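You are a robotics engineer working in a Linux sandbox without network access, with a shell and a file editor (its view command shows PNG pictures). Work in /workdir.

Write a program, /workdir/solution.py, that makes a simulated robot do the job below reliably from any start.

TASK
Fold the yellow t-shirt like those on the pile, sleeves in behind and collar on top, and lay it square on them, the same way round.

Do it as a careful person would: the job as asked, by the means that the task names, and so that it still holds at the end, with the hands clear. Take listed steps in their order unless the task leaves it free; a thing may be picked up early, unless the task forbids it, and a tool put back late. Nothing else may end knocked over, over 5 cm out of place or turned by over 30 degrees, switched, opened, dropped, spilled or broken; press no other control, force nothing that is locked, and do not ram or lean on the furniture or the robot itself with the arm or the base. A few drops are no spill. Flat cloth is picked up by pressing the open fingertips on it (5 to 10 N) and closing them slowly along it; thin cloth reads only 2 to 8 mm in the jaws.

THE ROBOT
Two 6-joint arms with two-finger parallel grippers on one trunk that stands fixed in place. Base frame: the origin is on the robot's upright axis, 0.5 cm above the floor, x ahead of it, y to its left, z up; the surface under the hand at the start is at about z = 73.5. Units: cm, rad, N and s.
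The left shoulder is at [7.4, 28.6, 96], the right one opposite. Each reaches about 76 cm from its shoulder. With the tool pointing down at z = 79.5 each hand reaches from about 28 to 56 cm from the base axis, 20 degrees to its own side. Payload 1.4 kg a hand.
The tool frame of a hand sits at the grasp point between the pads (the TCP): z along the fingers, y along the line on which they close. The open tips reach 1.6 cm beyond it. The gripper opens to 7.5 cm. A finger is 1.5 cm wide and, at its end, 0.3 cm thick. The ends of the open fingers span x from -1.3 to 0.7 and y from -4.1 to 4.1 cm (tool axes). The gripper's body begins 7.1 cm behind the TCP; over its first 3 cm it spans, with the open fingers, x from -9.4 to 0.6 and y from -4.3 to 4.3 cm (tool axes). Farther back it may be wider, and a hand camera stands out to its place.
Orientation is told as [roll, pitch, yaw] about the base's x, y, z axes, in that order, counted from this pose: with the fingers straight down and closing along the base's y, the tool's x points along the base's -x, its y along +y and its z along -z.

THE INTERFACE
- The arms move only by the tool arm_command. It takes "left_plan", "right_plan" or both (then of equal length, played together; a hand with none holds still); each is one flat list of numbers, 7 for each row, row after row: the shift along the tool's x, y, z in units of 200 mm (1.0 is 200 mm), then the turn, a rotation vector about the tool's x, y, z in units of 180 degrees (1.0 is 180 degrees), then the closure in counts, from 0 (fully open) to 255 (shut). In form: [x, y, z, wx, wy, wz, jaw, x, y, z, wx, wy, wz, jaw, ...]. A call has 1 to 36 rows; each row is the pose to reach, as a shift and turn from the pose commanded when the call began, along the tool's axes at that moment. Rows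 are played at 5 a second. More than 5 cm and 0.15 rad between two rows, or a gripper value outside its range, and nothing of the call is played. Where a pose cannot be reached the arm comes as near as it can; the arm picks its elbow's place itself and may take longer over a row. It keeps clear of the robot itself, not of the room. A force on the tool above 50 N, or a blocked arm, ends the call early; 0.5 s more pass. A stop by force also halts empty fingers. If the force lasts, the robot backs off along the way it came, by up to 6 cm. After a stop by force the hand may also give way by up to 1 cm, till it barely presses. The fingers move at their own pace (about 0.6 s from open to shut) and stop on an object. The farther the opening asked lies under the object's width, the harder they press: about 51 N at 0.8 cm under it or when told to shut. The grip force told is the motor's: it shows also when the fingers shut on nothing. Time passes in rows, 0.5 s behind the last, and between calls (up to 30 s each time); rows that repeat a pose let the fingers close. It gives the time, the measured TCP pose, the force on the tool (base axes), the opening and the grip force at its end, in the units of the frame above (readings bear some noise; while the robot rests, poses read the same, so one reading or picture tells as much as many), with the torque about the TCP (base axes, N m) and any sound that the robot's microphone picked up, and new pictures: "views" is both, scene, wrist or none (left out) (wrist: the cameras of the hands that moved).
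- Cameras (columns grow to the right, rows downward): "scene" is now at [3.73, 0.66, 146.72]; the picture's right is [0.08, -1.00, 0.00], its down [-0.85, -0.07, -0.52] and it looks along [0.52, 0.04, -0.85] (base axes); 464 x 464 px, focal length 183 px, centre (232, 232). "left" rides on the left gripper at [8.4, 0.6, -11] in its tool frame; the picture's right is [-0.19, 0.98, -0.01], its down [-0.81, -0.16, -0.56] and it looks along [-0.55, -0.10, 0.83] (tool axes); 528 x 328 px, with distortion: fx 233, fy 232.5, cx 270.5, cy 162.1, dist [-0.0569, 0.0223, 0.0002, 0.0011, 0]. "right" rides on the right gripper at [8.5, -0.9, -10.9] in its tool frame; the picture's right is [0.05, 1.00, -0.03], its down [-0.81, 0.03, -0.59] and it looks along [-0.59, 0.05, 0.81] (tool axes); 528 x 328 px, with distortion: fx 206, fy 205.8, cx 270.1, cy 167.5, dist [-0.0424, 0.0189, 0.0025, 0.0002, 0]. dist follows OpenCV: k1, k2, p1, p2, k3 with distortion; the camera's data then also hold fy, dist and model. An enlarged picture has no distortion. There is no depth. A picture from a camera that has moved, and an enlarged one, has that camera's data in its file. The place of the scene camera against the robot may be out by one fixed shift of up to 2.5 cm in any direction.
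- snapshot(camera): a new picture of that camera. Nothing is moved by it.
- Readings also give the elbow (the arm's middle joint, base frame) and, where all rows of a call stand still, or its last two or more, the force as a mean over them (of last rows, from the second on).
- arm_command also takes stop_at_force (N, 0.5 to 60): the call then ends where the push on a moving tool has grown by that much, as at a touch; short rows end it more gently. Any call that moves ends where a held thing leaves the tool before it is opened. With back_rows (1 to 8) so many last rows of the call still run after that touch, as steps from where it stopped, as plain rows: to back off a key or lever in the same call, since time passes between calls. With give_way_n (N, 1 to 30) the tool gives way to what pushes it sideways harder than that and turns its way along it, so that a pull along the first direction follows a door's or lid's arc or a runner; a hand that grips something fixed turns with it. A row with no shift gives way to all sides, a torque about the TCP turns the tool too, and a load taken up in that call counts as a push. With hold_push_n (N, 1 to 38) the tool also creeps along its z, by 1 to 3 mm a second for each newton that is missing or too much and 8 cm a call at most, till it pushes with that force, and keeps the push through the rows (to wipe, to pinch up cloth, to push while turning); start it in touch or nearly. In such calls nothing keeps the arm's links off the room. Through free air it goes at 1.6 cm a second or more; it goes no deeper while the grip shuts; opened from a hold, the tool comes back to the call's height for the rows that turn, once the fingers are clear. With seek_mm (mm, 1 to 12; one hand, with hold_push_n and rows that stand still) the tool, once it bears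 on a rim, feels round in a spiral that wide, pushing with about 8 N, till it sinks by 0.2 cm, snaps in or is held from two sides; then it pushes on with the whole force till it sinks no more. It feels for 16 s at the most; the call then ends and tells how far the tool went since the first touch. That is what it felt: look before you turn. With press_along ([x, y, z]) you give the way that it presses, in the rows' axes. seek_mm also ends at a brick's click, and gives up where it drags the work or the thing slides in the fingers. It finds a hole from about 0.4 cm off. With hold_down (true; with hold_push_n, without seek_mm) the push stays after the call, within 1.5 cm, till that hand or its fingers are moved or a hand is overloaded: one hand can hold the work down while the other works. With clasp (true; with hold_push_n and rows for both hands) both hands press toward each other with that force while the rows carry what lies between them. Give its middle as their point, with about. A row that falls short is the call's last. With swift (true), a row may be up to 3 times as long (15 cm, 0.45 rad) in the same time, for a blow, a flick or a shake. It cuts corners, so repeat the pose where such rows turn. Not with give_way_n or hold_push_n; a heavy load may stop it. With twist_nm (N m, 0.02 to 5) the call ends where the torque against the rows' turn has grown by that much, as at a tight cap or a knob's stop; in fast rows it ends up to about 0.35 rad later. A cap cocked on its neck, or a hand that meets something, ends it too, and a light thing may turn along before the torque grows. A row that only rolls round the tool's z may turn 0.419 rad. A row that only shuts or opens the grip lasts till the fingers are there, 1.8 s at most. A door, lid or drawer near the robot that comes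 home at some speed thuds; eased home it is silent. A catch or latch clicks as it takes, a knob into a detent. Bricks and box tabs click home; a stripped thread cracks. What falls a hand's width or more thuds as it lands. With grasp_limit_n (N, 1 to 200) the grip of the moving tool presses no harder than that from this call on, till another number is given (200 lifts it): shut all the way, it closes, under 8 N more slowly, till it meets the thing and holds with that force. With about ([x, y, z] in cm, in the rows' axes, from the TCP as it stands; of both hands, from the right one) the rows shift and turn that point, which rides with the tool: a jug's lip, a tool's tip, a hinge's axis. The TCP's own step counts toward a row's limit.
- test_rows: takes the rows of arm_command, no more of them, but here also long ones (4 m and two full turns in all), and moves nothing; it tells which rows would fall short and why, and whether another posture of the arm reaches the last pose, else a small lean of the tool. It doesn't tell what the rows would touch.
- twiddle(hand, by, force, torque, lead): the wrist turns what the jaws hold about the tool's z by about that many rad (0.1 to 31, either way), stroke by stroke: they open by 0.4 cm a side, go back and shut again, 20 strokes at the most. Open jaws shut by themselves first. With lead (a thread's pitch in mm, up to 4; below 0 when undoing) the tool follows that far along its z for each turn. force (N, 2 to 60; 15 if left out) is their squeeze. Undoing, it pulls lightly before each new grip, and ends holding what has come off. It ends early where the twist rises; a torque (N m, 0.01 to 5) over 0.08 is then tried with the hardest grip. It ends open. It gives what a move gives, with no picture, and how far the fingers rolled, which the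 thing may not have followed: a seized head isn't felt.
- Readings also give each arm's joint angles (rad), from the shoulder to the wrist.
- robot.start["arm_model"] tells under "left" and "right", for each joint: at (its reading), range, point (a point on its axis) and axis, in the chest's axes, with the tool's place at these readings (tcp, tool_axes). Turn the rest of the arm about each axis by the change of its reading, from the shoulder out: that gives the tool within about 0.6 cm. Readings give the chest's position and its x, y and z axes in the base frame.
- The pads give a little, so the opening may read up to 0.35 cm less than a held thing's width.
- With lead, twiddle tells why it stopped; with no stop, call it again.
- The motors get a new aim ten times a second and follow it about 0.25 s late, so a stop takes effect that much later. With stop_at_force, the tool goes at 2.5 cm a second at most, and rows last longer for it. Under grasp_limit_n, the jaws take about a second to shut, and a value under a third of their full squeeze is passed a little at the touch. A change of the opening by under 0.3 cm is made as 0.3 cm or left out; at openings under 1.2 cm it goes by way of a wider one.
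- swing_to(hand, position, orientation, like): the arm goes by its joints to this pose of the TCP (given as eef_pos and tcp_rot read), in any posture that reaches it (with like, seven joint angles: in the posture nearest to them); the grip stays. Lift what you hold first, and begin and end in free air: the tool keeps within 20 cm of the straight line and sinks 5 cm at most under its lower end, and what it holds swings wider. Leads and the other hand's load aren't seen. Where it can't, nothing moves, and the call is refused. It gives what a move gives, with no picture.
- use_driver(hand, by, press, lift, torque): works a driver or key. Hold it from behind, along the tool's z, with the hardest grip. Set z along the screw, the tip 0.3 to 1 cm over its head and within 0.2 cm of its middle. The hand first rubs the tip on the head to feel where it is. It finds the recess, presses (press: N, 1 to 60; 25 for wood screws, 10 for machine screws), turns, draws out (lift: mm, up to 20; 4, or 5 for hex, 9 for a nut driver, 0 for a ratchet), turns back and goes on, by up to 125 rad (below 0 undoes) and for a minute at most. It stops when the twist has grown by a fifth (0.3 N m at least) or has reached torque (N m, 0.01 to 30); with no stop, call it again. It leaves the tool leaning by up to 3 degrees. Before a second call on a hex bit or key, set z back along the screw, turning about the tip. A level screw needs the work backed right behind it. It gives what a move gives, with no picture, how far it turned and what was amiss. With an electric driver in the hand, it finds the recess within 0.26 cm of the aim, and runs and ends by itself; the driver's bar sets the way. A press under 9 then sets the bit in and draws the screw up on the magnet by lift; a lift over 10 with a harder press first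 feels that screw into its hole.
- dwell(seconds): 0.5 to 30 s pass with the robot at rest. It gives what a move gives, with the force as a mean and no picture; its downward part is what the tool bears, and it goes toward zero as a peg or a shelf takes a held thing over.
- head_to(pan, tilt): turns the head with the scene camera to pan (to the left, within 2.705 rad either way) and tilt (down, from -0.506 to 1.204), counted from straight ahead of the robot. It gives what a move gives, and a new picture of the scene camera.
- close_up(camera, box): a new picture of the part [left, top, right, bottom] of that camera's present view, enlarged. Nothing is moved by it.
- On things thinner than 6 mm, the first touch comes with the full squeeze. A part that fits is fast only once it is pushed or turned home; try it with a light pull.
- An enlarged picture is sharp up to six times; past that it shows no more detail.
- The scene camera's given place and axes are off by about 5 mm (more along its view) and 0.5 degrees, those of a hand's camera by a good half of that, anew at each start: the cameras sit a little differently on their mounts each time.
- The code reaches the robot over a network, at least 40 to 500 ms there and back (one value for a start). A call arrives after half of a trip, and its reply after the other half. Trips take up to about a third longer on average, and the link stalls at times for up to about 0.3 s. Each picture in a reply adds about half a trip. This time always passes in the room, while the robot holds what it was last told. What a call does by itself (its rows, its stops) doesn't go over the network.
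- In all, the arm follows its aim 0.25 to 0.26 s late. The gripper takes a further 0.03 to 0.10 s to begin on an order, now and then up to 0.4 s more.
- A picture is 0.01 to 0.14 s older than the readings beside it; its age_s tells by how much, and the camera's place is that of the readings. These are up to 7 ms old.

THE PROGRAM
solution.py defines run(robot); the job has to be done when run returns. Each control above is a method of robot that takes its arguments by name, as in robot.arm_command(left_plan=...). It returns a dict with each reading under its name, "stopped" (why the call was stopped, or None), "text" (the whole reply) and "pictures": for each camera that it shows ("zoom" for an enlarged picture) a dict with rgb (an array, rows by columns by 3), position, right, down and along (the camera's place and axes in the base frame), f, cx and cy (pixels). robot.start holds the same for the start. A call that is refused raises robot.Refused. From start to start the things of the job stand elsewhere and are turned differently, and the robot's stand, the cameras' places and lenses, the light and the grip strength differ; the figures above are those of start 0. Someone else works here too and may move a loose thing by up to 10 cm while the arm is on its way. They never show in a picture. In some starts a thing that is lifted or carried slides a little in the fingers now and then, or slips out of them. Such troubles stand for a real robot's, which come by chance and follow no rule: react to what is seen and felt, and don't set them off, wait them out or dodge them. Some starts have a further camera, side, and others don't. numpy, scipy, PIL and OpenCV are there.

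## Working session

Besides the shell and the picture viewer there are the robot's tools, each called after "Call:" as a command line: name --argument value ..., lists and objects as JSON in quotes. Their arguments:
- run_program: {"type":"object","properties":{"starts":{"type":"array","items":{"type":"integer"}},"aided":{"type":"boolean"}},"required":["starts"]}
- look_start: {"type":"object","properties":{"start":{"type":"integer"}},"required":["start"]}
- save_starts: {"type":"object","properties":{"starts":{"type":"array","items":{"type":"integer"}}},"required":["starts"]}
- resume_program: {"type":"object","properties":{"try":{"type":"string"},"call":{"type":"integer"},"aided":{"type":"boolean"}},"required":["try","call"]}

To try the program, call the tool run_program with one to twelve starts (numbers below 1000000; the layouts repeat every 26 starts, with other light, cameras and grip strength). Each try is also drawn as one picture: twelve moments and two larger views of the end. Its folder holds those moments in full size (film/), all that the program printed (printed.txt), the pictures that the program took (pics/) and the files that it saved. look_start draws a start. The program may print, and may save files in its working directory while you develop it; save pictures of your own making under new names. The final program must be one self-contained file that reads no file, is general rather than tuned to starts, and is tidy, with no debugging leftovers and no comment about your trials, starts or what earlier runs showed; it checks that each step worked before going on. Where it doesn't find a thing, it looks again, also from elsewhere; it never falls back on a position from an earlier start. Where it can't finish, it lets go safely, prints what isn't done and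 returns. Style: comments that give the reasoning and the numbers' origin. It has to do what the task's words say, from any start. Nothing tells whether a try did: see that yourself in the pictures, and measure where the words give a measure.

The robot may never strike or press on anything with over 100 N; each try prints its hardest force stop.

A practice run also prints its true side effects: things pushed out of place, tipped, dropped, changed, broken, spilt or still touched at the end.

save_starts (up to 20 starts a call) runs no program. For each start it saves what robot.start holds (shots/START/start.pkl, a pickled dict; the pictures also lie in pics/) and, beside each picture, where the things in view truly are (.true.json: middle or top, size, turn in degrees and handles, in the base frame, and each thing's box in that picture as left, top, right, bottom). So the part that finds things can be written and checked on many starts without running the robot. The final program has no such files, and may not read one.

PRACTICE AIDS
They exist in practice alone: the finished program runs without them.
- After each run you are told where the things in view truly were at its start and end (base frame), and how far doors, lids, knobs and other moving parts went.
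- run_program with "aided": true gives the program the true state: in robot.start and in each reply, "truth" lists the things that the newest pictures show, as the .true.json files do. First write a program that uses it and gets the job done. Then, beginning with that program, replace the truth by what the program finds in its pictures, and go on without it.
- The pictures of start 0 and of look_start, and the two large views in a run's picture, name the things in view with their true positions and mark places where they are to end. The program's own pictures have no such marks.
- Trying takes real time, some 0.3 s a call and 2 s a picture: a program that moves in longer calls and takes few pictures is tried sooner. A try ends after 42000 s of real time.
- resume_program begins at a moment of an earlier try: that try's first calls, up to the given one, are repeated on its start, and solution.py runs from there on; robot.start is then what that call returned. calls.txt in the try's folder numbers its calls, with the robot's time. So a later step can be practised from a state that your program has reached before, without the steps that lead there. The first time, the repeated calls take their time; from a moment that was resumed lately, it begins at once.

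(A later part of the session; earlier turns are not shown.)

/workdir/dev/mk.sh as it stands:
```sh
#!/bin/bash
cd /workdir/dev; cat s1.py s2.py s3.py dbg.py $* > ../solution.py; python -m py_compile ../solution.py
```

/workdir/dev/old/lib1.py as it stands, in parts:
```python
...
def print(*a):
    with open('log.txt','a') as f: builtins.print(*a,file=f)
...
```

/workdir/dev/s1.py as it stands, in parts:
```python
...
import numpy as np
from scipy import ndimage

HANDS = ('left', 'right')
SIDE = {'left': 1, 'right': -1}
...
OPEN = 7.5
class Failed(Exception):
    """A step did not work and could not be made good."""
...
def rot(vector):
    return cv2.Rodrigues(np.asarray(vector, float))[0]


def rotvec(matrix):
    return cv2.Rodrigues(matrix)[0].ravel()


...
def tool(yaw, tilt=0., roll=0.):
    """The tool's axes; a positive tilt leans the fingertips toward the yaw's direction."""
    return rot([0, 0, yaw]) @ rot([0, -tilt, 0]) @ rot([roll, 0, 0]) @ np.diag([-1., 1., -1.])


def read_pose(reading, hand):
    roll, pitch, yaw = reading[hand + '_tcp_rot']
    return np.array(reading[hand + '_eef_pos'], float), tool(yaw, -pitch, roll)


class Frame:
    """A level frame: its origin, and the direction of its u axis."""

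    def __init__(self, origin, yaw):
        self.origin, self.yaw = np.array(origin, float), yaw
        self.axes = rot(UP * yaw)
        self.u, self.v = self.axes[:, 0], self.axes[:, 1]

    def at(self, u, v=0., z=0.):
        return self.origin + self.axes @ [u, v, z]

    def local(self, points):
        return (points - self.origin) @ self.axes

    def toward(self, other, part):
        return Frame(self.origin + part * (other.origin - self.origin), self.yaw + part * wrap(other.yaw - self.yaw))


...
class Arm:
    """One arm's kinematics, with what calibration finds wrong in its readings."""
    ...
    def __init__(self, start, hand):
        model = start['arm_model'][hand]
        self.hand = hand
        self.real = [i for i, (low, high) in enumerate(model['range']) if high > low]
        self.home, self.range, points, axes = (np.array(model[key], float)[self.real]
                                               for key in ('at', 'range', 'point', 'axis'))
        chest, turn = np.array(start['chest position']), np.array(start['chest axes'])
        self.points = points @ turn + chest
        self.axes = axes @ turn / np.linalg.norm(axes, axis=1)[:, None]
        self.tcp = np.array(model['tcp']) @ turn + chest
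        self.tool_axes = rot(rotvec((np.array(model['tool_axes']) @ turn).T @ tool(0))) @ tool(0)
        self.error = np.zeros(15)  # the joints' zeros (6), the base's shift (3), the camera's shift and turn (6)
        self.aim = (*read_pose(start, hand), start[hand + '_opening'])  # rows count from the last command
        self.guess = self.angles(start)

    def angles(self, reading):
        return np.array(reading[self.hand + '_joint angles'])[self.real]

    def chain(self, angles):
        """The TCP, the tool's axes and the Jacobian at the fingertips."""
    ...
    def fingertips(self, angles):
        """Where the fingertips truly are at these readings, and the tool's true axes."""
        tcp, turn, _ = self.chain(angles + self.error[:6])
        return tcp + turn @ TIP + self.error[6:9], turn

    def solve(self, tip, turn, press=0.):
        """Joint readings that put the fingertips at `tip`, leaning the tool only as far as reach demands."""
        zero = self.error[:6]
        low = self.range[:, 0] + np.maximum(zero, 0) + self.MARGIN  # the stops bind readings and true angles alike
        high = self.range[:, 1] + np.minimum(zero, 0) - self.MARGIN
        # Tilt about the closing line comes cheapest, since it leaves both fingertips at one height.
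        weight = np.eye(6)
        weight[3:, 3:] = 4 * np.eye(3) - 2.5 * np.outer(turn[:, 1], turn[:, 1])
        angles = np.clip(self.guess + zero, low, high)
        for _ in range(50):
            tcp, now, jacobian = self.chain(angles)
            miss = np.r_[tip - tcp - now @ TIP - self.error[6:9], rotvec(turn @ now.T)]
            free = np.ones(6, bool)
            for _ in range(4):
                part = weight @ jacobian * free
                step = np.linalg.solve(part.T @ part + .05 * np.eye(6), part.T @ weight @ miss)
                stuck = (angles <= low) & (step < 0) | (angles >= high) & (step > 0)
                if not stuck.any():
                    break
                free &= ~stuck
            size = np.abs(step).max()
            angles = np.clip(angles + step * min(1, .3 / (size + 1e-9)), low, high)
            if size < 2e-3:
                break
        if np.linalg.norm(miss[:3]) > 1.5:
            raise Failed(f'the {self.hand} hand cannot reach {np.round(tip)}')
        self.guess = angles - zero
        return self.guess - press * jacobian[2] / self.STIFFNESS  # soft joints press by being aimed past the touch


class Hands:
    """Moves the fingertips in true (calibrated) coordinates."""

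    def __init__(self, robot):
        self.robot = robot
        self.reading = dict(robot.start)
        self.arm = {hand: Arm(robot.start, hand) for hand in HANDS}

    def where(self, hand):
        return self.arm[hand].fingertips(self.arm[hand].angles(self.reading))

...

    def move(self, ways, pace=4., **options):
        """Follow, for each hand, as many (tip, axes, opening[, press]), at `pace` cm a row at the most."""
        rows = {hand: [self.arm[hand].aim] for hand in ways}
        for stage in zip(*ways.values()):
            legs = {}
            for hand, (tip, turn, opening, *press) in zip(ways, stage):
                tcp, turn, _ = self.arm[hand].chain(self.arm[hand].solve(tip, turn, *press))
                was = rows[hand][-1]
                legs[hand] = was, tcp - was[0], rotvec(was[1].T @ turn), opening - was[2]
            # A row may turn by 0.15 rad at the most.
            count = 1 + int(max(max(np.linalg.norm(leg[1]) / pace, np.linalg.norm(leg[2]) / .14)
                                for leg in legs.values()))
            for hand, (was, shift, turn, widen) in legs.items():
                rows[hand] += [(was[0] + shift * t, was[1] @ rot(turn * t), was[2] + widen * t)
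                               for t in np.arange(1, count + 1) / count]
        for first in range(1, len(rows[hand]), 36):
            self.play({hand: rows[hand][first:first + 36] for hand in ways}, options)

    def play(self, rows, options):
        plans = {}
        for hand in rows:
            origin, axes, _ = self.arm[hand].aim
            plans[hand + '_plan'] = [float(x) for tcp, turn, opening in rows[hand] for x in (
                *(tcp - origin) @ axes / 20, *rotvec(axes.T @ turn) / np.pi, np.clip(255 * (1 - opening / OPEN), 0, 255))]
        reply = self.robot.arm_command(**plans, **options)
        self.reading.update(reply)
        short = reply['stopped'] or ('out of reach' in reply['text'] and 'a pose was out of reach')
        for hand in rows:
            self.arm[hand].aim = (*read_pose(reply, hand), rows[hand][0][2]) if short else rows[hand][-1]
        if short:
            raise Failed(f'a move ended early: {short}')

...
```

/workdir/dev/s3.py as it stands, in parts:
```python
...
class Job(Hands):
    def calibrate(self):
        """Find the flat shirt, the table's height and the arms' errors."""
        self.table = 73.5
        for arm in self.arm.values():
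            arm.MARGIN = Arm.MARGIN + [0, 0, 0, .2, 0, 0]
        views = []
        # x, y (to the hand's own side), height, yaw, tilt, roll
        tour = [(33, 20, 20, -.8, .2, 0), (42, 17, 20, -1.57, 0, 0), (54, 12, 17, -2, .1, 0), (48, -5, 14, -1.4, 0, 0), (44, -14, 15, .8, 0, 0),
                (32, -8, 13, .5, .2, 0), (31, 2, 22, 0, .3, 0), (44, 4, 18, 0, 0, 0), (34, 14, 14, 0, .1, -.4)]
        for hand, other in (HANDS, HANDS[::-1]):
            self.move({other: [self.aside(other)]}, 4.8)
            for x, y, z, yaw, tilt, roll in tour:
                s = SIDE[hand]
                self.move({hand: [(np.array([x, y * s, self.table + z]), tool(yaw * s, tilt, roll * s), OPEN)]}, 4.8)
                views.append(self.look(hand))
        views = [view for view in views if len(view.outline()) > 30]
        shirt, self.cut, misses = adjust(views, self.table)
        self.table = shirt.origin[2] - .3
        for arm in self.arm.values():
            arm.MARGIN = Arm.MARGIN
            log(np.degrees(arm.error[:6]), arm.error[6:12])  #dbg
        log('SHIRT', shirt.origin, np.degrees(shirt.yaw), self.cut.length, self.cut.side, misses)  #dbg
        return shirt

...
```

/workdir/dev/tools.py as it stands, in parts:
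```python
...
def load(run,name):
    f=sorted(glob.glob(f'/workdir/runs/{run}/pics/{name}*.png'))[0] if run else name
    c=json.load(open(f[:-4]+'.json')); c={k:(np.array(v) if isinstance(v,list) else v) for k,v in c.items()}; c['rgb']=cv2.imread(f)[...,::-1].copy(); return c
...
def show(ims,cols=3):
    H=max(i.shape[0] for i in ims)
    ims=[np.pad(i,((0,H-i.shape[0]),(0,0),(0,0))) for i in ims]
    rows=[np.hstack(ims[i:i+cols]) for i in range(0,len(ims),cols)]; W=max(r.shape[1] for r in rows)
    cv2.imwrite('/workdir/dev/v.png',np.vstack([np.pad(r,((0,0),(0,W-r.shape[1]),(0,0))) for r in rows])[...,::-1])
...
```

Call:
run_program --starts '[0,1,2,3,4,5,7,21]' --aided true

```text
start 0: the program ran to its end; ended at 12 s after 10 calls; force stops 0; side effects: none; picture: runs/011_start0/film.png
truly, at the start (base frame, cm): yellow t-shirt middle [49.4, -4.1, 73.7], its own corners (two of the hem, then the upper outer ends) [[29.2, 11.4, 73.6], [28.6, -18.7, 73.7], [59.1, -27.3, 73.8], [60.0, 18.7, 73.8]], the middle of its top edge [67.4, -4.4, 73.6], 100% lying open; folded teal t-shirt middle [29.6, -41.2, 76.4]; folded pink t-shirt middle [29.0, -40.7, 74.4]
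truly, at the end (base frame, cm): yellow t-shirt middle [49.4, -4.1, 73.7], its own corners (two of the hem, then the upper outer ends) [[29.2, 11.4, 73.6], [28.6, -18.7, 73.7], [59.1, -27.3, 73.8], [60.0, 18.7, 73.8]], the middle of its top edge [67.4, -4.4, 73.6], 100% lying open; folded teal t-shirt middle [29.6, -41.2, 76.4]; folded pink t-shirt middle [29.0, -40.7, 74.4]; soap flakes packet middle [83.7, 17.7, 84.5], turned -134.0 degrees; table bell middle [50.6, -66.4, 78.4], turned 57.0 degrees
EXC Failed('a move ended early: a pose was out of reach')

start 1: the program ran to its end; ended at 14 s after 10 calls; force stops 0; side effects: none; picture: runs/011_start1/film.png
truly, at the start (base frame, cm): yellow t-shirt middle [45.6, -3.5, 73.3], its own corners (two of the hem, then the upper outer ends) [[27.1, 13.9, 73.3], [23.5, -16.0, 73.3], [52.9, -27.6, 73.4], [58.4, 18.1, 73.4]], the middle of its top edge [63.5, -5.7, 73.3], 100% lying open; folded teal t-shirt middle [36.0, -47.8, 76.0]; folded pink t-shirt middle [35.7, -47.0, 74.0]
truly, at the end (base frame, cm): yellow t-shirt middle [45.6, -3.5, 73.3], its own corners (two of the hem, then the upper outer ends) [[27.1, 13.9, 73.3], [23.5, -16.0, 73.3], [52.9, -27.6, 73.4], [58.4, 18.1, 73.4]], the middle of its top edge [63.5, -5.7, 73.3], 100% lying open; folded teal t-shirt middle [36.0, -47.8, 76.0]; folded pink t-shirt middle [35.7, -47.0, 74.0]; soap flakes packet middle [82.8, 19.6, 84.1], turned -109.0 degrees
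EXC Failed('a move ended early: a pose was out of reach')

start 2: the program ran to its end; ended at 11 s after 10 calls; force stops 0; side effects: none; picture: runs/011_start2/film.png
truly, at the start (base frame, cm): yellow t-shirt middle [47.0, -2.8, 74.0], its own corners (two of the hem, then the upper outer ends) [[29.4, 15.5, 73.9], [24.3, -14.2, 74.0], [53.1, -27.2, 74.0], [60.8, 18.2, 74.0]], the middle of its top edge [64.8, -5.8, 73.9], 100% lying open; folded teal t-shirt middle [36.2, -37.6, 76.7]; folded pink t-shirt middle [36.0, -36.8, 74.7]
truly, at the end (base frame, cm): yellow t-shirt middle [47.0, -2.8, 74.0], its own corners (two of the hem, then the upper outer ends) [[29.4, 15.5, 73.9], [24.3, -14.2, 74.0], [53.1, -27.2, 74.0], [60.8, 18.2, 74.0]], the middle of its top edge [64.8, -5.8, 73.9], 100% lying open; folded teal t-shirt middle [36.2, -37.6, 76.7]; folded pink t-shirt middle [36.0, -36.8, 74.7]
EXC Failed('a move ended early: a pose was out of reach')

start 3: the program ran to its end; ended at 10 s after 10 calls; force stops 0; side effects: none; picture: runs/011_start3/film.png
truly, at the start (base frame, cm): yellow t-shirt middle [46.9, 0.1, 74.3], its own corners (two of the hem, then the upper outer ends) [[25.7, 14.1, 74.2], [27.3, -16.0, 74.3], [58.2, -22.3, 74.4], [55.8, 23.6, 74.4]], the middle of its top edge [64.9, 1.1, 74.2], 100% lying open; table bell middle [30.4, 43.4, 79.0], turned 31.0 degrees; folded teal t-shirt middle [33.7, -35.5, 77.0]; folded pink t-shirt middle [33.0, -36.0, 75.0]
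truly, at the end (base frame, cm): yellow t-shirt middle [46.9, 0.1, 74.3], its own corners (two of the hem, then the upper outer ends) [[25.7, 14.1, 74.2], [27.3, -16.0, 74.3], [58.2, -22.3, 74.4], [55.8, 23.6, 74.4]], the middle of its top edge [64.9, 1.1, 74.2], 100% lying open; folded teal t-shirt middle [33.7, -35.5, 77.0]; folded pink t-shirt middle [33.0, -36.0, 75.0]
EXC Failed('a move ended early: a pose was out of reach')

start 4: the program ran to its end; ended at 12 s after 10 calls; force stops 0; side effects: none; picture: runs/011_start4/film.png
truly, at the start (base frame, cm): yellow t-shirt middle [48.4, 12.2, 74.0], its own corners (two of the hem, then the upper outer ends) [[27.3, 26.4, 74.0], [28.6, -3.7, 74.0], [59.5, -10.3, 74.1], [57.5, 35.7, 74.1]], the middle of its top edge [66.4, 13.0, 73.9], 100% lying open; descaler canister middle [40.7, 55.7, 79.8], turned -74.0 degrees; folded teal t-shirt middle [40.4, -29.0, 76.7]; folded pink t-shirt middle [39.5, -29.1, 74.7]
truly, at the end (base frame, cm): yellow t-shirt middle [48.4, 12.2, 74.0], its own corners (two of the hem, then the upper outer ends) [[27.3, 26.4, 74.0], [28.6, -3.7, 74.0], [59.5, -10.3, 74.1], [57.5, 35.7, 74.1]], the middle of its top edge [66.4, 13.0, 73.9], 100% lying open; folded teal t-shirt middle [40.4, -29.0, 76.7]; folded pink t-shirt middle [39.5, -29.1, 74.7]
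EXC Failed('a move ended early: a pose was out of reach')

start 5: the program ran to its end; ended at 13 s after 10 calls; force stops 0; side effects: none; picture: runs/011_start5/film.png
truly, at the start (base frame, cm): yellow t-shirt middle [43.2, 2.6, 74.0], its own corners (two of the hem, then the upper outer ends) [[24.4, 19.8, 74.0], [21.2, -10.1, 74.0], [50.7, -21.4, 74.1], [55.7, 24.4, 74.1]], the middle of its top edge [61.1, 0.6, 74.0], 100% lying open; folded teal t-shirt middle [33.1, -34.7, 76.7]; folded pink t-shirt middle [32.5, -34.2, 74.7]; table bell middle [32.7, 43.9, 78.7], turned -160.0 degrees
truly, at the end (base frame, cm): yellow t-shirt middle [43.2, 2.6, 74.0], its own corners (two of the hem, then the upper outer ends) [[24.4, 19.8, 74.0], [21.2, -10.1, 74.0], [50.7, -21.4, 74.1], [55.7, 24.4, 74.1]], the middle of its top edge [61.1, 0.6, 74.0], 100% lying open; folded teal t-shirt middle [33.1, -34.7, 76.7]; folded pink t-shirt middle [32.5, -34.2, 74.7]; tin pail middle [60.4, -60.2, 81.3], turned -78.0 degrees
EXC Failed('a move ended early: a pose was out of reach')

start 7: the program ran to its end; ended at 11 s after 10 calls; force stops 0; side effects: none; picture: runs/011_start7/film.png
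truly, at the start (base frame, cm): yellow t-shirt middle [44.9, 2.2, 74.8], its own corners (two of the hem, then the upper outer ends) [[20.3, 8.4, 74.8], [31.6, -19.5, 74.8], [63.0, -15.4, 74.9], [45.7, 27.3, 74.9]], the middle of its top edge [61.7, 8.9, 74.7], 100% lying open; folded teal t-shirt middle [44.0, -40.1, 77.5]; folded pink t-shirt middle [43.3, -40.6, 75.5]
truly, at the end (base frame, cm): yellow t-shirt middle [44.9, 2.2, 74.8], its own corners (two of the hem, then the upper outer ends) [[20.3, 8.4, 74.8], [31.6, -19.5, 74.8], [63.0, -15.4, 74.9], [45.7, 27.3, 74.9]], the middle of its top edge [61.7, 8.9, 74.7], 100% lying open; folded teal t-shirt middle [44.0, -40.1, 77.5]; folded pink t-shirt middle [43.3, -40.6, 75.5]; bluing bottle middle [85.4, -7.3, 81.6], turned 110.0 degrees; table bell middle [77.2, -32.2, 79.5], turned 138.0 degrees
EXC Failed('a move ended early: a pose was out of reach')

start 21: the program ran to its end; ended at 10 s after 10 calls; force stops 0; side effects: none; picture: runs/011_start21/film.png
truly, at the start (base frame, cm): yellow t-shirt middle [43.2, 0.5, 74.1], its own corners (two of the hem, then the upper outer ends) [[21.5, 13.8, 74.0], [24.1, -16.2, 74.1], [55.3, -21.5, 74.2], [51.3, 24.3, 74.2]], the middle of its top edge [61.2, 2.1, 74.0], 100% lying open; folded teal t-shirt middle [38.0, -41.9, 76.8]; folded pink t-shirt middle [37.6, -41.2, 74.8]
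truly, at the end (base frame, cm): yellow t-shirt middle [43.2, 0.5, 74.1], its own corners (two of the hem, then the upper outer ends) [[21.5, 13.8, 74.0], [24.1, -16.2, 74.1], [55.3, -21.5, 74.2], [51.3, 24.3, 74.2]], the middle of its top edge [61.2, 2.1, 74.0], 100% lying open; folded teal t-shirt middle [38.0, -41.9, 76.8]; folded pink t-shirt middle [37.6, -41.2, 74.8]; canning jar middle [84.1, -14.9, 80.2], turned 175.0 degrees; descaler canister middle [84.1, 12.9, 79.9], turned -80.0 degrees; fabric dye box middle [70.5, -42.7, 78.9], turned -136.0 degrees
EXC Failed('a move ended early: a pose was out of reach')
```

```bash
cd /workdir; grep -h "^10 " runs/011_start[01]/log.txt; grep -rhoE "out of reach[^']*" runs/*/log.txt runs/*/printed.txt | cut -c1-220 | sort | uniq | head -20; ls runs/011_start0/film
```

```text
10 work/calibrate [9s t=12.2]  |l [47.9 -5.2 14.7] lean20 lev2 F[ 0.4  1.  -0.6] o7.5 ["left hand out of reach, approached as far as the arm can: row 1 (row 1: the arm can't take that pose from this posture; short by 0.4 cm and 0.07 rad)"]
10 work/calibrate [10s t=13.7]  |l [47.9 -5.1 14.8] lean20 lev1 F[-1.2  2.  -0.2] o7.5 ["left hand out of reach, approached as far as the arm can: row 2 (row 2: the arm can't take that pose from this posture; short by 0.8 cm and 0.14 rad)"]
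out of reach
out of reach, approached as far as the arm can: row 1 (row 1: the arm can
out of reach, approached as far as the arm can: row 10 (row 10: joint 4 at its end (1 is at the shoulder); short by 2.0 cm and 0.087 rad)
out of reach, approached as far as the arm can: row 11 (row 11: joint 4 at its end (1 is at the shoulder); short by 0.7 cm and 0.035 rad)
out of reach, approached as far as the arm can: row 11 (row 11: joint 4 at its end (1 is at the shoulder); short by 2.0 cm and 0.122 rad)
out of reach, approached as far as the arm can: row 13 (row 13: joint 4 at its end (1 is at the shoulder); short by 0.7 cm and 0.035 rad)
out of reach, approached as far as the arm can: row 16 (row 16: joint 3 at its end (1 is at the shoulder); short by 1.5 cm and 0.017 rad)
out of reach, approached as far as the arm can: row 18 (row 18: joint 3 at its end (1 is at the shoulder); short by 0.8 cm and 0.017 rad)
out of reach, approached as far as the arm can: row 2 (row 2: the arm can
out of reach, approached as far as the arm can: row 4 (row 4: the arm would meet the robot
out of reach, approached as far as the arm can: row 9 (row 9: the arm would meet the robot
00_0s.png
01_0s.png
02_6s.png
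03_6s.png
04_6s.png
05_6s.png
06_12s.png
07_12s.png
08_12s.png
09_12s.png
10_12s.png
11_12s.png
```

View /workdir/runs/011_start0/film.png

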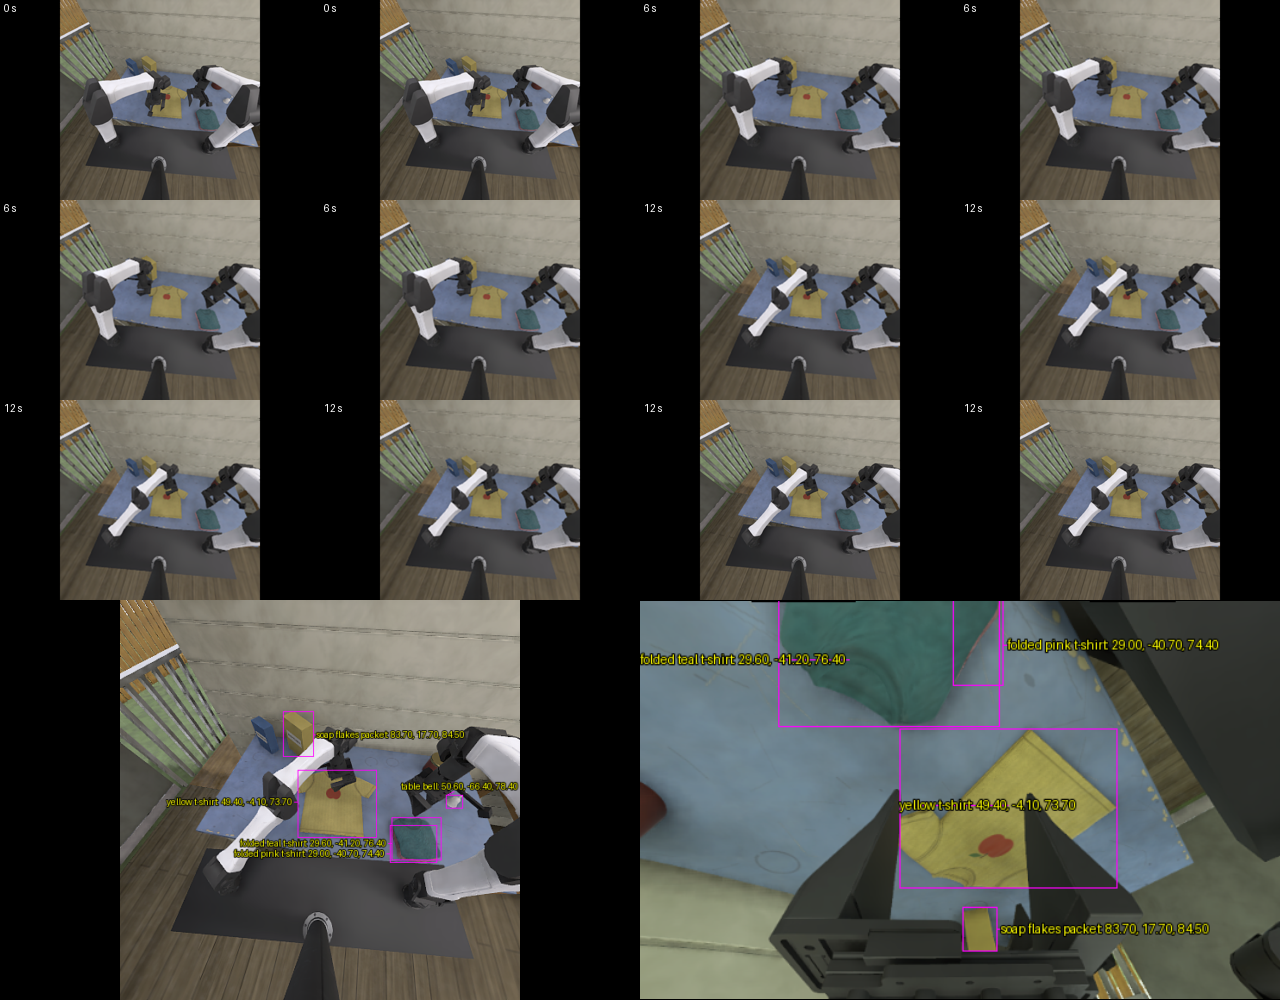

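```bash
cd /workdir/dev; python - <<'EOF'
s=open('s1.py').read()
a=s.index("    def move(self, ways"); b=s.index("    def play(self")
s=s[:a]+'''    def move(self, ways, pace=4., **options):
        """Follow, for each hand, equally many (tip, axes, opening[, press]), at `pace` cm a row at the most."""
        rows = {hand: [self.arm[hand].aim] for hand in ways}
        for stage in zip(*ways.values()):
            was = {hand: self.arm[hand].wish for hand in ways}
            for wishes in steps(was, {hand: (*wish, 0.)[:4] for hand, wish in zip(ways, stage)}, pace, .135):
                aims = {hand: self.arm[hand].aim_for(wishes[hand]) for hand in ways}
                for row in steps({hand: rows[hand][-1] for hand in ways}, aims, 4.95, .148):  # the limits of a row
                    for hand in ways:
                        rows[hand].append(row[hand])
        for first in range(1, max(map(len, rows.values())), 36):
            self.play({hand: rows[hand][first:first + 36] for hand in ways}, options)

'''+s[b:]
s=s.replace('''        for hand in rows:
            self.arm[hand].aim = (*read_pose(reply, hand), rows[hand][0][2]) if short else rows[hand][-1]
        if short:
''','''        for hand in rows:
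            self.arm[hand].aim = rows[hand][-1]
        if short:
            for hand in rows:
                self.arm[hand].rest(reply, rows[hand][0][2])
''')
s=s.replace('''        self.aim = (*read_pose(start, hand), start[hand + '_opening'])  # rows count from the last command
        self.guess = self.angles(start)
''','''        self.rest(start, start[hand + '_opening'])

    def rest(self, reading, opening):
        """Go on from where the arm stands."""
        self.guess = self.angles(reading)
        self.aim = (*read_pose(reading, self.hand), opening)  # the last command, from which the rows count
        self.wish = (*self.fingertips(self.guess), opening, 0.)  # what that command was to bring about
''')
s=s.replace('''

class Hands:''','''
    def aim_for(self, wish):
        tip, turn, opening, press = self.wish = wish
        return (*self.chain(self.solve(tip, turn, press))[:2], opening)


class Hands:''')
s=s.replace('''class Frame:''','''def steps(was, then, pace, turn_pace):
    """Even steps from one (place, axes, numbers...) of each hand to the next."""
    turns = {hand: rotvec(was[hand][1].T @ then[hand][1]) for hand in was}
    count = 1 + int(max(max(np.linalg.norm(then[hand][0] - was[hand][0]) / pace, np.linalg.norm(turns[hand]) / turn_pace)
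                        for hand in was))
    for t in np.arange(1, count + 1) / count:
        yield {hand: tuple(a @ rot(turns[hand] * t) if np.ndim(a) == 2 else a + (b - a) * t
                           for a, b in zip(was[hand], then[hand])) for hand in was}


class Frame:''')
open('s1.py','w').write(s)
s=open('s3.py').read()
s=s.replace("            arm.MARGIN = Arm.MARGIN\n","            arm.MARGIN = Arm.MARGIN\n            arm.wish = (*arm.fingertips(arm.guess), OPEN, 0.)\n").replace(', 4.8)',', 4.5)')
open('s3.py','w').write(s)
EOF
./mk.sh
```

```text
(no output)
```

Call:
run_program --starts '[0,5]' --aided true

```text
start 0: the program ran to its end; ended at 150 s after 77 calls; force stops 0; side effects: none; picture: runs/012_start0/film.png
truly, at the start (base frame, cm): yellow t-shirt middle [49.4, -4.1, 73.7], its own corners (two of the hem, then the upper outer ends) [[29.2, 11.4, 73.6], [28.6, -18.7, 73.7], [59.1, -27.3, 73.8], [60.0, 18.7, 73.8]], the middle of its top edge [67.4, -4.4, 73.6], 100% lying open; folded teal t-shirt middle [29.6, -41.2, 76.4]; folded pink t-shirt middle [29.0, -40.7, 74.4]
truly, at the end (base frame, cm): yellow t-shirt middle [52.8, 2.5, 74.4], its own corners (two of the hem, then the upper outer ends) [[53.6, -17.9, 74.9], [46.3, -16.7, 76.0], [56.0, 9.4, 76.2], [47.7, 12.0, 75.6]], the middle of its top edge [53.1, 20.3, 73.6], 47% lying open; soap flakes packet middle [83.7, 17.7, 84.5], turned -134.0 degrees; folded teal t-shirt middle [29.6, -41.2, 76.4]; folded pink t-shirt middle [29.0, -40.7, 74.4]; starch packet middle [86.5, 39.3, 82.5], turned -130.0 degrees
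EXC Failed('the left hand cannot reach [51. 16. 93.]')

start 5: the program ran to its end; ended at 74 s after 43 calls; force stops 0; side effects: none; picture: runs/012_start5/film.png
truly, at the start (base frame, cm): yellow t-shirt middle [43.2, 2.6, 74.0], its own corners (two of the hem, then the upper outer ends) [[24.4, 19.8, 74.0], [21.2, -10.1, 74.0], [50.7, -21.4, 74.1], [55.7, 24.4, 74.1]], the middle of its top edge [61.1, 0.6, 74.0], 100% lying open; folded teal t-shirt middle [33.1, -34.7, 76.7]; folded pink t-shirt middle [32.5, -34.2, 74.7]; table bell middle [32.7, 43.9, 78.7], turned -160.0 degrees
truly, at the end (base frame, cm): yellow t-shirt middle [44.5, 2.1, 74.0], its own corners (two of the hem, then the upper outer ends) [[26.8, -15.6, 74.0], [56.6, -19.7, 74.0], [68.6, 8.0, 73.9], [23.5, 15.5, 73.9]], the middle of its top edge [47.1, 19.5, 74.0], 100% lying open; folded teal t-shirt middle [33.1, -34.7, 76.7]; folded pink t-shirt middle [32.5, -34.2, 74.7]; table bell middle [32.7, 43.9, 78.7], turned -160.0 degrees
EXC Failed('the right hand cannot reach [ 52. -10.  86.]')
```

```bash
cd /workdir/dev; tail -n +21 ../runs/012_start0/log.txt | cut -c1-230 | grep -v '^  '; grep -A3 -B2 SHIRT ../runs/012_start5/log.txt | cut -c1-200; cat > v.py <<'EOF'
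import sys; from tools import *
# v.py cols H pattern...
ims=[]
for pat in sys.argv[3:]:
    for f in sorted(glob.glob('/workdir/runs/'+pat)):
        im=cv2.imread(f)[...,::-1]; H=int(sys.argv[2]); im=cv2.resize(im,(int(im.shape[1]*H/im.shape[0]),H),interpolation=cv2.INTER_AREA if H<im.shape[0] else cv2.INTER_CUBIC)
        cv2.putText(im,f.split('start')[-1][:-4],(3,12),0,0.42,(255,0,0),1); ims.append(im)
show(ims,int(sys.argv[1]))
EOF
python v.py 4 300 '012_start0/d*.jpg'
```

```text
[ 1.2  0.6  0.2  0.8  0.9 -3.4] [-1.1  1.2  0.5  0.2 -0.1 -0. ]
[ 1.  -0.2 -2.7 12.9 -2.7  1.6] [ 1.1 -1.2 -1.2  0.   0.5  0.5]
SHIRT [26.5 -2.7 73.8] -2.955007813575952 39.72064453612894 15.403748205949377 [0.3 0.3 0.2 0.5 0.2 0.3 0.3 0.4 0.3 0.2 0.3 0.4 0.4 0.3 0.3 0.3 0.4 0.3]
39 slide/set_down [46s t=61.4]  |l [55.2  7.   8. ] lean17 lev2 F[-1.8  1.   0.4] o7.5 |r [ 35.8 -13.4   7.3] lean5 lev0 F[-0.7 -0.7  0.1] o7.5 
40 slide/set_down [47s t=62.8]  |l [55.2  6.6  3. ] lean16 lev2 F[-1.4  1.  -0.1] o7.5 |r [ 36.1 -13.    2.6] lean6 lev1 F[0.3 0.1 1.5] o7.5 
41 slide/set_down [54s t=64.2]  |l [55.1  6.8  0.8] lean15 lev1 F[ 1.8 -1.6  3.4] o7.5 |r [ 36.  -13.1   0.7] lean6 lev1 F[ 0.3 -1.6  6.4] o7.5 
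42 work/slide [95s t=68.3]  |l [35.9 11.2  0.4] lean8 lev-0 F[ 3.1 -0.4  4.3] o7.49 |r [ 53.7 -10.    1. ] lean4 lev-0 F[-4.2 -2.9  5.4] o7.5 
43 work/slide [104s t=69.7]  |l [34.7 11.4  8.5] lean6 lev1 F[-0.5  0.8  0. ] o7.5 |r [54.  -9.   8.7] lean9 lev-1 F[-3.4 -0.7 -0.2] o7.5 
44 work/survey [106s t=73.7]  |l [45.  17.1 22.1] lean2 lev1 F[-1.1 -0.4 -1.4] o7.5 |r [ 45.1 -13.   21.9] lean5 lev-2 F[1.9 0.3 0.7] o7.5 
47 work/survey [109s t=77.4]  |l [33.  14.9 22.2] lean8 lev-0 F[ 2.2 -1.3  1. ] o7.5 |r [ 33.1 -11.2  22.2] lean8 lev0 F[2.3 0.9 1. ] o7.5 
MARK turned 49
50 pinch/set_down [113s t=81.8]  |l [39.4 15.3  7.6] lean11 lev-0 F[-4.   1.  -0.6] o4.49 |r [ 31.5 -14.1   7.8] lean12 lev-1 F[-0.7  0.5  0.6] o4.49 
51 pinch/set_down [114s t=83.2]  |l [40.  15.1  2.8] lean11 lev1 F[-0.4 -0.8  0.6] o4.49 |r [ 31.7 -14.1   2.6] lean12 lev-1 F[0.5 0.1 1.3] o4.49 
52 pinch/set_down [119s t=84.7]  |l [39.5 15.4  0.4] lean11 lev-0 F[ 0.1 -0.2  6.7] o4.49 |r [ 31.3 -14.1   0.7] lean12 lev-0 F[ 1.1  0.6 11.2] o4.49 
53 work/pinch [238s t=97.7]  |l [39.5 15.4  0.4] lean11 lev-0 F[-0.1  0.1  8.4] o0.34 |r [ 31.1 -14.1   0.7] lean12 lev0 F[-1.1  1.2 11.5] o0.56 
56 run/work [265s t=100.3]  |l [39.2 15.4  2.6] lean11 lev-1 F[-0.5  0.1 -1.5] o0.34 |r [ 30.9 -14.5   2.9] lean11 lev1 F[-0.3 -0.2 -1.2] o0.32 
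57 work/path [314s t=106.0]  |l [31.2 14.5 35. ] lean41 lev36 F[ 1.4 -0.6  1.9] o0.32 |r [ 30.8 -15.3  34.8] lean41 lev-37 F[1.3 0.3 0.6] o0.32 
59 work/path [356s t=111.4]  |l [58. 15.  2.] lean21 lev18 F[-4.5  0.8  1.5] o0.32 |r [ 58.1 -15.3   2.3] lean22 lev-18 F[-4.6 -0.9  0.6] o0.32 
60 work/path [395s t=118.9]  |l [58.5 15.1  8.8] lean19 lev16 F[-0.2 -1.2 -1.3] o3.98 |r [ 58.6 -15.4   8.6] lean19 lev-16 F[-0.2  0.  -0.8] o4.12 
61 work/survey [396s t=120.7]  |l [45.4 16.9 21.4] lean2 lev0 F[ 0.4  0.  -0.5] o7.48 |r [ 45.6 -13.2  22.1] lean6 lev-2 F[4.2 2.  1.3] o7.5 
64 work/survey [399s t=124.5]  |l [33.1 14.9 22. ] lean8 lev-0 F[ 1.1 -0.6 -0.5] o7.48 |r [ 33.2 -11.   22.2] lean8 lev0 F[1.  1.4 0.8] o7.5 
MARK laid 67
far -6.00265275659214 line 10.997347243407859
68 pinch/set_down [402s t=128.9]  |l [33.8 14.   7.9] lean11 lev1 F[0.  0.4 1. ] o4.47 |r [ 38.8 -14.    7.8] lean12 lev-1 F[-0.4  1.1  0.5] o4.52 
69 pinch/set_down [403s t=130.3]  |l [33.8 13.9  2.5] lean11 lev1 F[-0.1  0.   0.4] o4.47 |r [ 38.9 -13.9   2.7] lean12 lev-1 F[0.  0.1 0.7] o4.52 
70 pinch/set_down [408s t=131.8]  |l [33.3 14.2  0.4] lean11 lev0 F[-0.8 -0.1  7.3] o4.47 |r [ 38.3 -14.2   0.6] lean12 lev-0 F[-0.4  0.1  9.5] o4.51 
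71 work/pinch [471s t=140.3]  |l [34.  13.9  0.4] lean11 lev2 F[ 0.1 -0.5  8.3] o0.21 |r [ 39.2 -14.1   0.7] lean12 lev-3 F[ 0.  -0.5  8. ] o0.39 
74 run/work [516s t=146.1]  |l [55.  11.2  2.6] lean37 lev-8 F[-2.9  1.   0. ] o0.2 |r [ 44.  -14.5   2. ] lean23 lev20 F[-2.4 -0.3  0.1] o0.25 
77 run/work [540s t=149.6]  |l [58.6 11.   9.5] lean59 lev-16 F[ 2.1  0.2 -0.5] o3.0 |r [ 47.6 -15.    9.8] lean27 lev19 F[1.2 0.4 0.9] o3.0 
Traceback (most recent call last):
<run_path>.Failed: the left hand cannot reach [51. 16. 93.]

[-1.1  0.3  0.2 -0.7 -0.9 -2.1] [ 0.8 -0.4 -0.4  0.  -0.1 -0. ]
[-0.9  0.9  1.  -6.7  0.  -1. ] [-0.9  0.4  0.6  0.  -0.  -0. ]
SHIRT [24.3  4.6 73.4] -5.708603487057584 38.757374346279036 15.084563774704684 [0.3 0.4 0.5 0.4 0.3 0.3 0.4 0.4 0.4 0.3 0.3 0.5 0.5 0.4 0.3 0.3 0.4 0.4]
39 slide/set_down [48s t=65.1]  |l [53.2 13.   7.4] lean6 lev-0 F[-3.6  1.  -0.4] o7.5 |r [33.1 -6.5  7.4] lean6 lev1 F[-0.6 -1.6  0.5] o7.5 
40 slide/set_down [49s t=66.7]  |l [53.7 12.6  2.9] lean7 lev0 F[ 2.8 -1.1  0.6] o7.5 |r [33.4 -6.1  2.7] lean6 lev1 F[0.  0.  1.3] o7.5 
41 slide/set_down [56s t=68.2]  |l [53.  12.9  0.4] lean6 lev-0 F[1.4 0.  2. ] o7.5 |r [33.  -6.6  0.4] lean5 lev-0 F[ 0.6 -0.2  6.2] o7.5 
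```

View /workdir/dev/v.png

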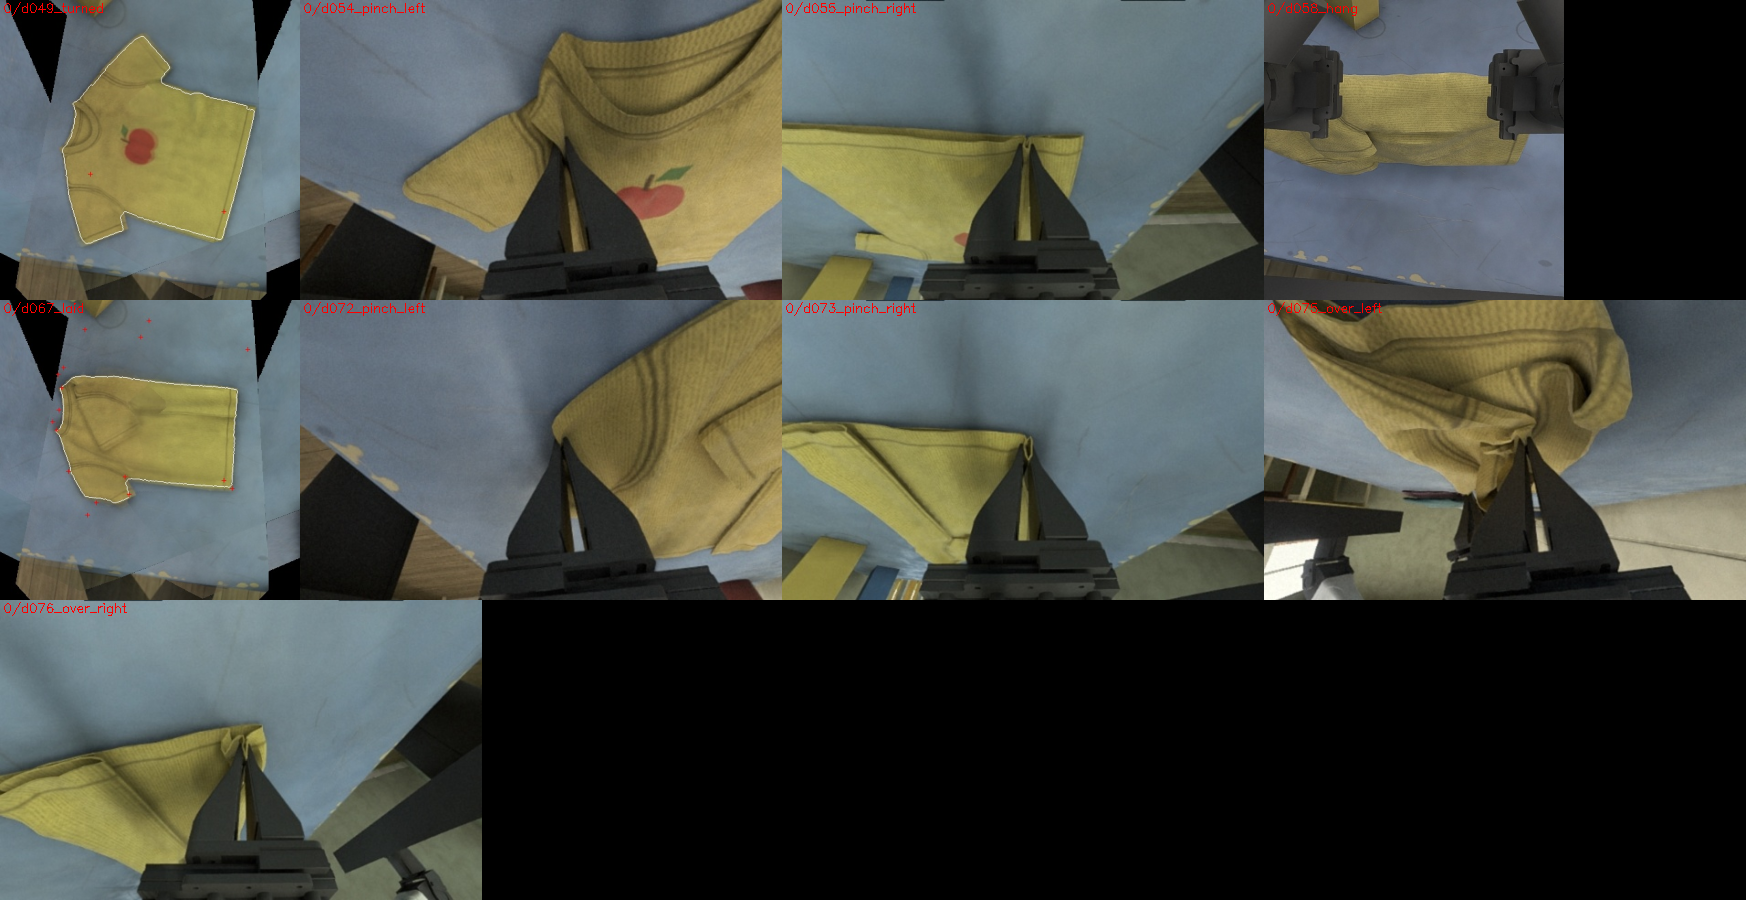

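```bash
cd /workdir/dev; python - <<'EOF'
s=open('s1.py').read()
a=s.index("        # Tilt about the closing line"); b=s.index("    def aim_for")
s=s[:a]+'''        # Tilt about the closing line comes cheapest, since it leaves both fingertips at one height.
        weight = np.eye(6)
        weight[3:, 3:] = 4 * np.eye(3) - 1.5 * np.outer(turn[:, 1], turn[:, 1])

        def miss(angles):
            at, now = self.fingertips(angles)
            return weight @ np.r_[at - tip, rotvec(now @ turn.T)]

        fit = least_squares(miss, np.clip(self.guess, low + .01, high - .01), lambda angles: weight @ self.chain(angles + zero)[2],
                            bounds=(low, high), xtol=1e-4, ftol=1e-3, gtol=1e-3, max_nfev=60)
        if np.linalg.norm(fit.fun[:3]) > 1.5:
            raise Failed(f'the {self.hand} hand cannot reach {np.round(tip)}')
        self.guess = fit.x
        return fit.x - press * fit.jac[2] / self.STIFFNESS  # soft joints press by being aimed past the touch

'''+s[b:]
s=s.replace("low = self.range[:, 0] + np.maximum(zero, 0)","low = self.range[:, 0] - np.minimum(zero, 0)").replace("high = self.range[:, 1] + np.minimum(zero, 0)","high = self.range[:, 1] - np.maximum(zero, 0)")
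s=s.replace("from scipy import ndimage\n","from scipy import ndimage\nfrom scipy.optimize import least_squares\n")
open('s1.py','w').write(s)
EOF
./mk.sh; cat > t.py <<'EOF'
exec(open('../solution.py').read())
st=pickle.load(open('../shots/0/start.pkl','rb')); a=Arm(st,'left')
np.set_printoptions(precision=2)
for ro in (-.4,0):
  for x in range(40,74,4):
    y,z,yaw,t,r=11,2,-1.57,.2,ro
    t0=time.process_time(); P=np.array([x,y,73.5+z]); q=a.solve(P,tool(yaw,t,r)); p,R=a.fingertips(q); print(x,q,p-P,np.degrees(rotvec(R@tool(yaw,t,r).T)),'%.0fms'%(1e3*(time.process_time()-t0)))
EOF
python t.py
```

```text
40 [ 0.45  1.02  1.2   1.22  1.23 -1.22] [-0.  0.  0.] [-0. -0.  0.] 9ms
44 [ 0.41  1.22  0.81  1.42  1.24 -1.25] [-0.  0. -0.] [0. 0. 0.] 5ms
48 [ 0.37  1.33  0.56  1.48  1.22 -1.27] [-0.04  0.01 -0.01] [-3.24 -4.28  1.83] 5ms
52 [ 0.33  1.4   0.38  1.45  1.19 -1.27] [-0.12  0.03 -0.01] [ -7.52 -10.19   4.45] 4ms
56 [ 0.29  1.4   0.39  1.31  1.15 -1.25] [-0.19  0.05 -0.02] [-11.6  -17.1    7.66] 4ms
60 [ 0.26  1.41  0.39  1.15  1.12 -1.2 ] [-0.27  0.06 -0.02] [-15.64 -23.72  11.67] 3ms
64 [ 0.23  1.43  0.39  0.98  1.08 -1.13] [-0.36  0.07 -0.01] [-19.93 -30.07  16.44] 4ms
68 [ 0.2   1.46  0.39  0.78  1.05 -1.03] [-0.47  0.08  0.01] [-24.5  -36.28  21.91] 4ms
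72 [ 0.18  1.5   0.39  0.54  1.04 -0.9 ] [-0.65  0.1   0.03] [-29.46 -42.68  27.98] 5ms
40 [ 0.52  0.66  1.8   0.58  1.4  -1.04] [-0.  0.  0.] [0. 0. 0.] 5ms
44 [ 0.47  0.78  1.59  0.68  1.39 -1.09] [-0.  0.  0.] [0. 0. 0.] 3ms
48 [ 0.43  0.91  1.34  0.81  1.39 -1.13] [-0.  0.  0.] [0. 0. 0.] 3ms
52 [ 0.4   1.07  1.03  0.96  1.39 -1.16] [-0.  0.  0.] [0. 0. 0.] 4ms
56 [ 0.37  1.36  0.45  1.26  1.38 -1.19] [-0.  0. -0.] [-0.05 -0.05  0.  ] 6ms
60 [ 0.33  1.4   0.38  1.15  1.33 -1.22] [-0.07  0.02 -0.01] [-5.46 -6.39  0.62] 4ms
64 [ 0.29  1.41  0.38  0.99  1.28 -1.22] [-0.15  0.04 -0.01] [-10.45 -13.4    1.89] 3ms
68 [ 0.26  1.44  0.39  0.81  1.24 -1.19] [-0.25  0.06 -0.01] [-15.25 -20.79   3.74] 3ms
72 [ 0.23  1.49  0.39  0.6   1.2  -1.14] [-0.39  0.09  0.01] [-20.37 -28.65   6.37] 3ms
```

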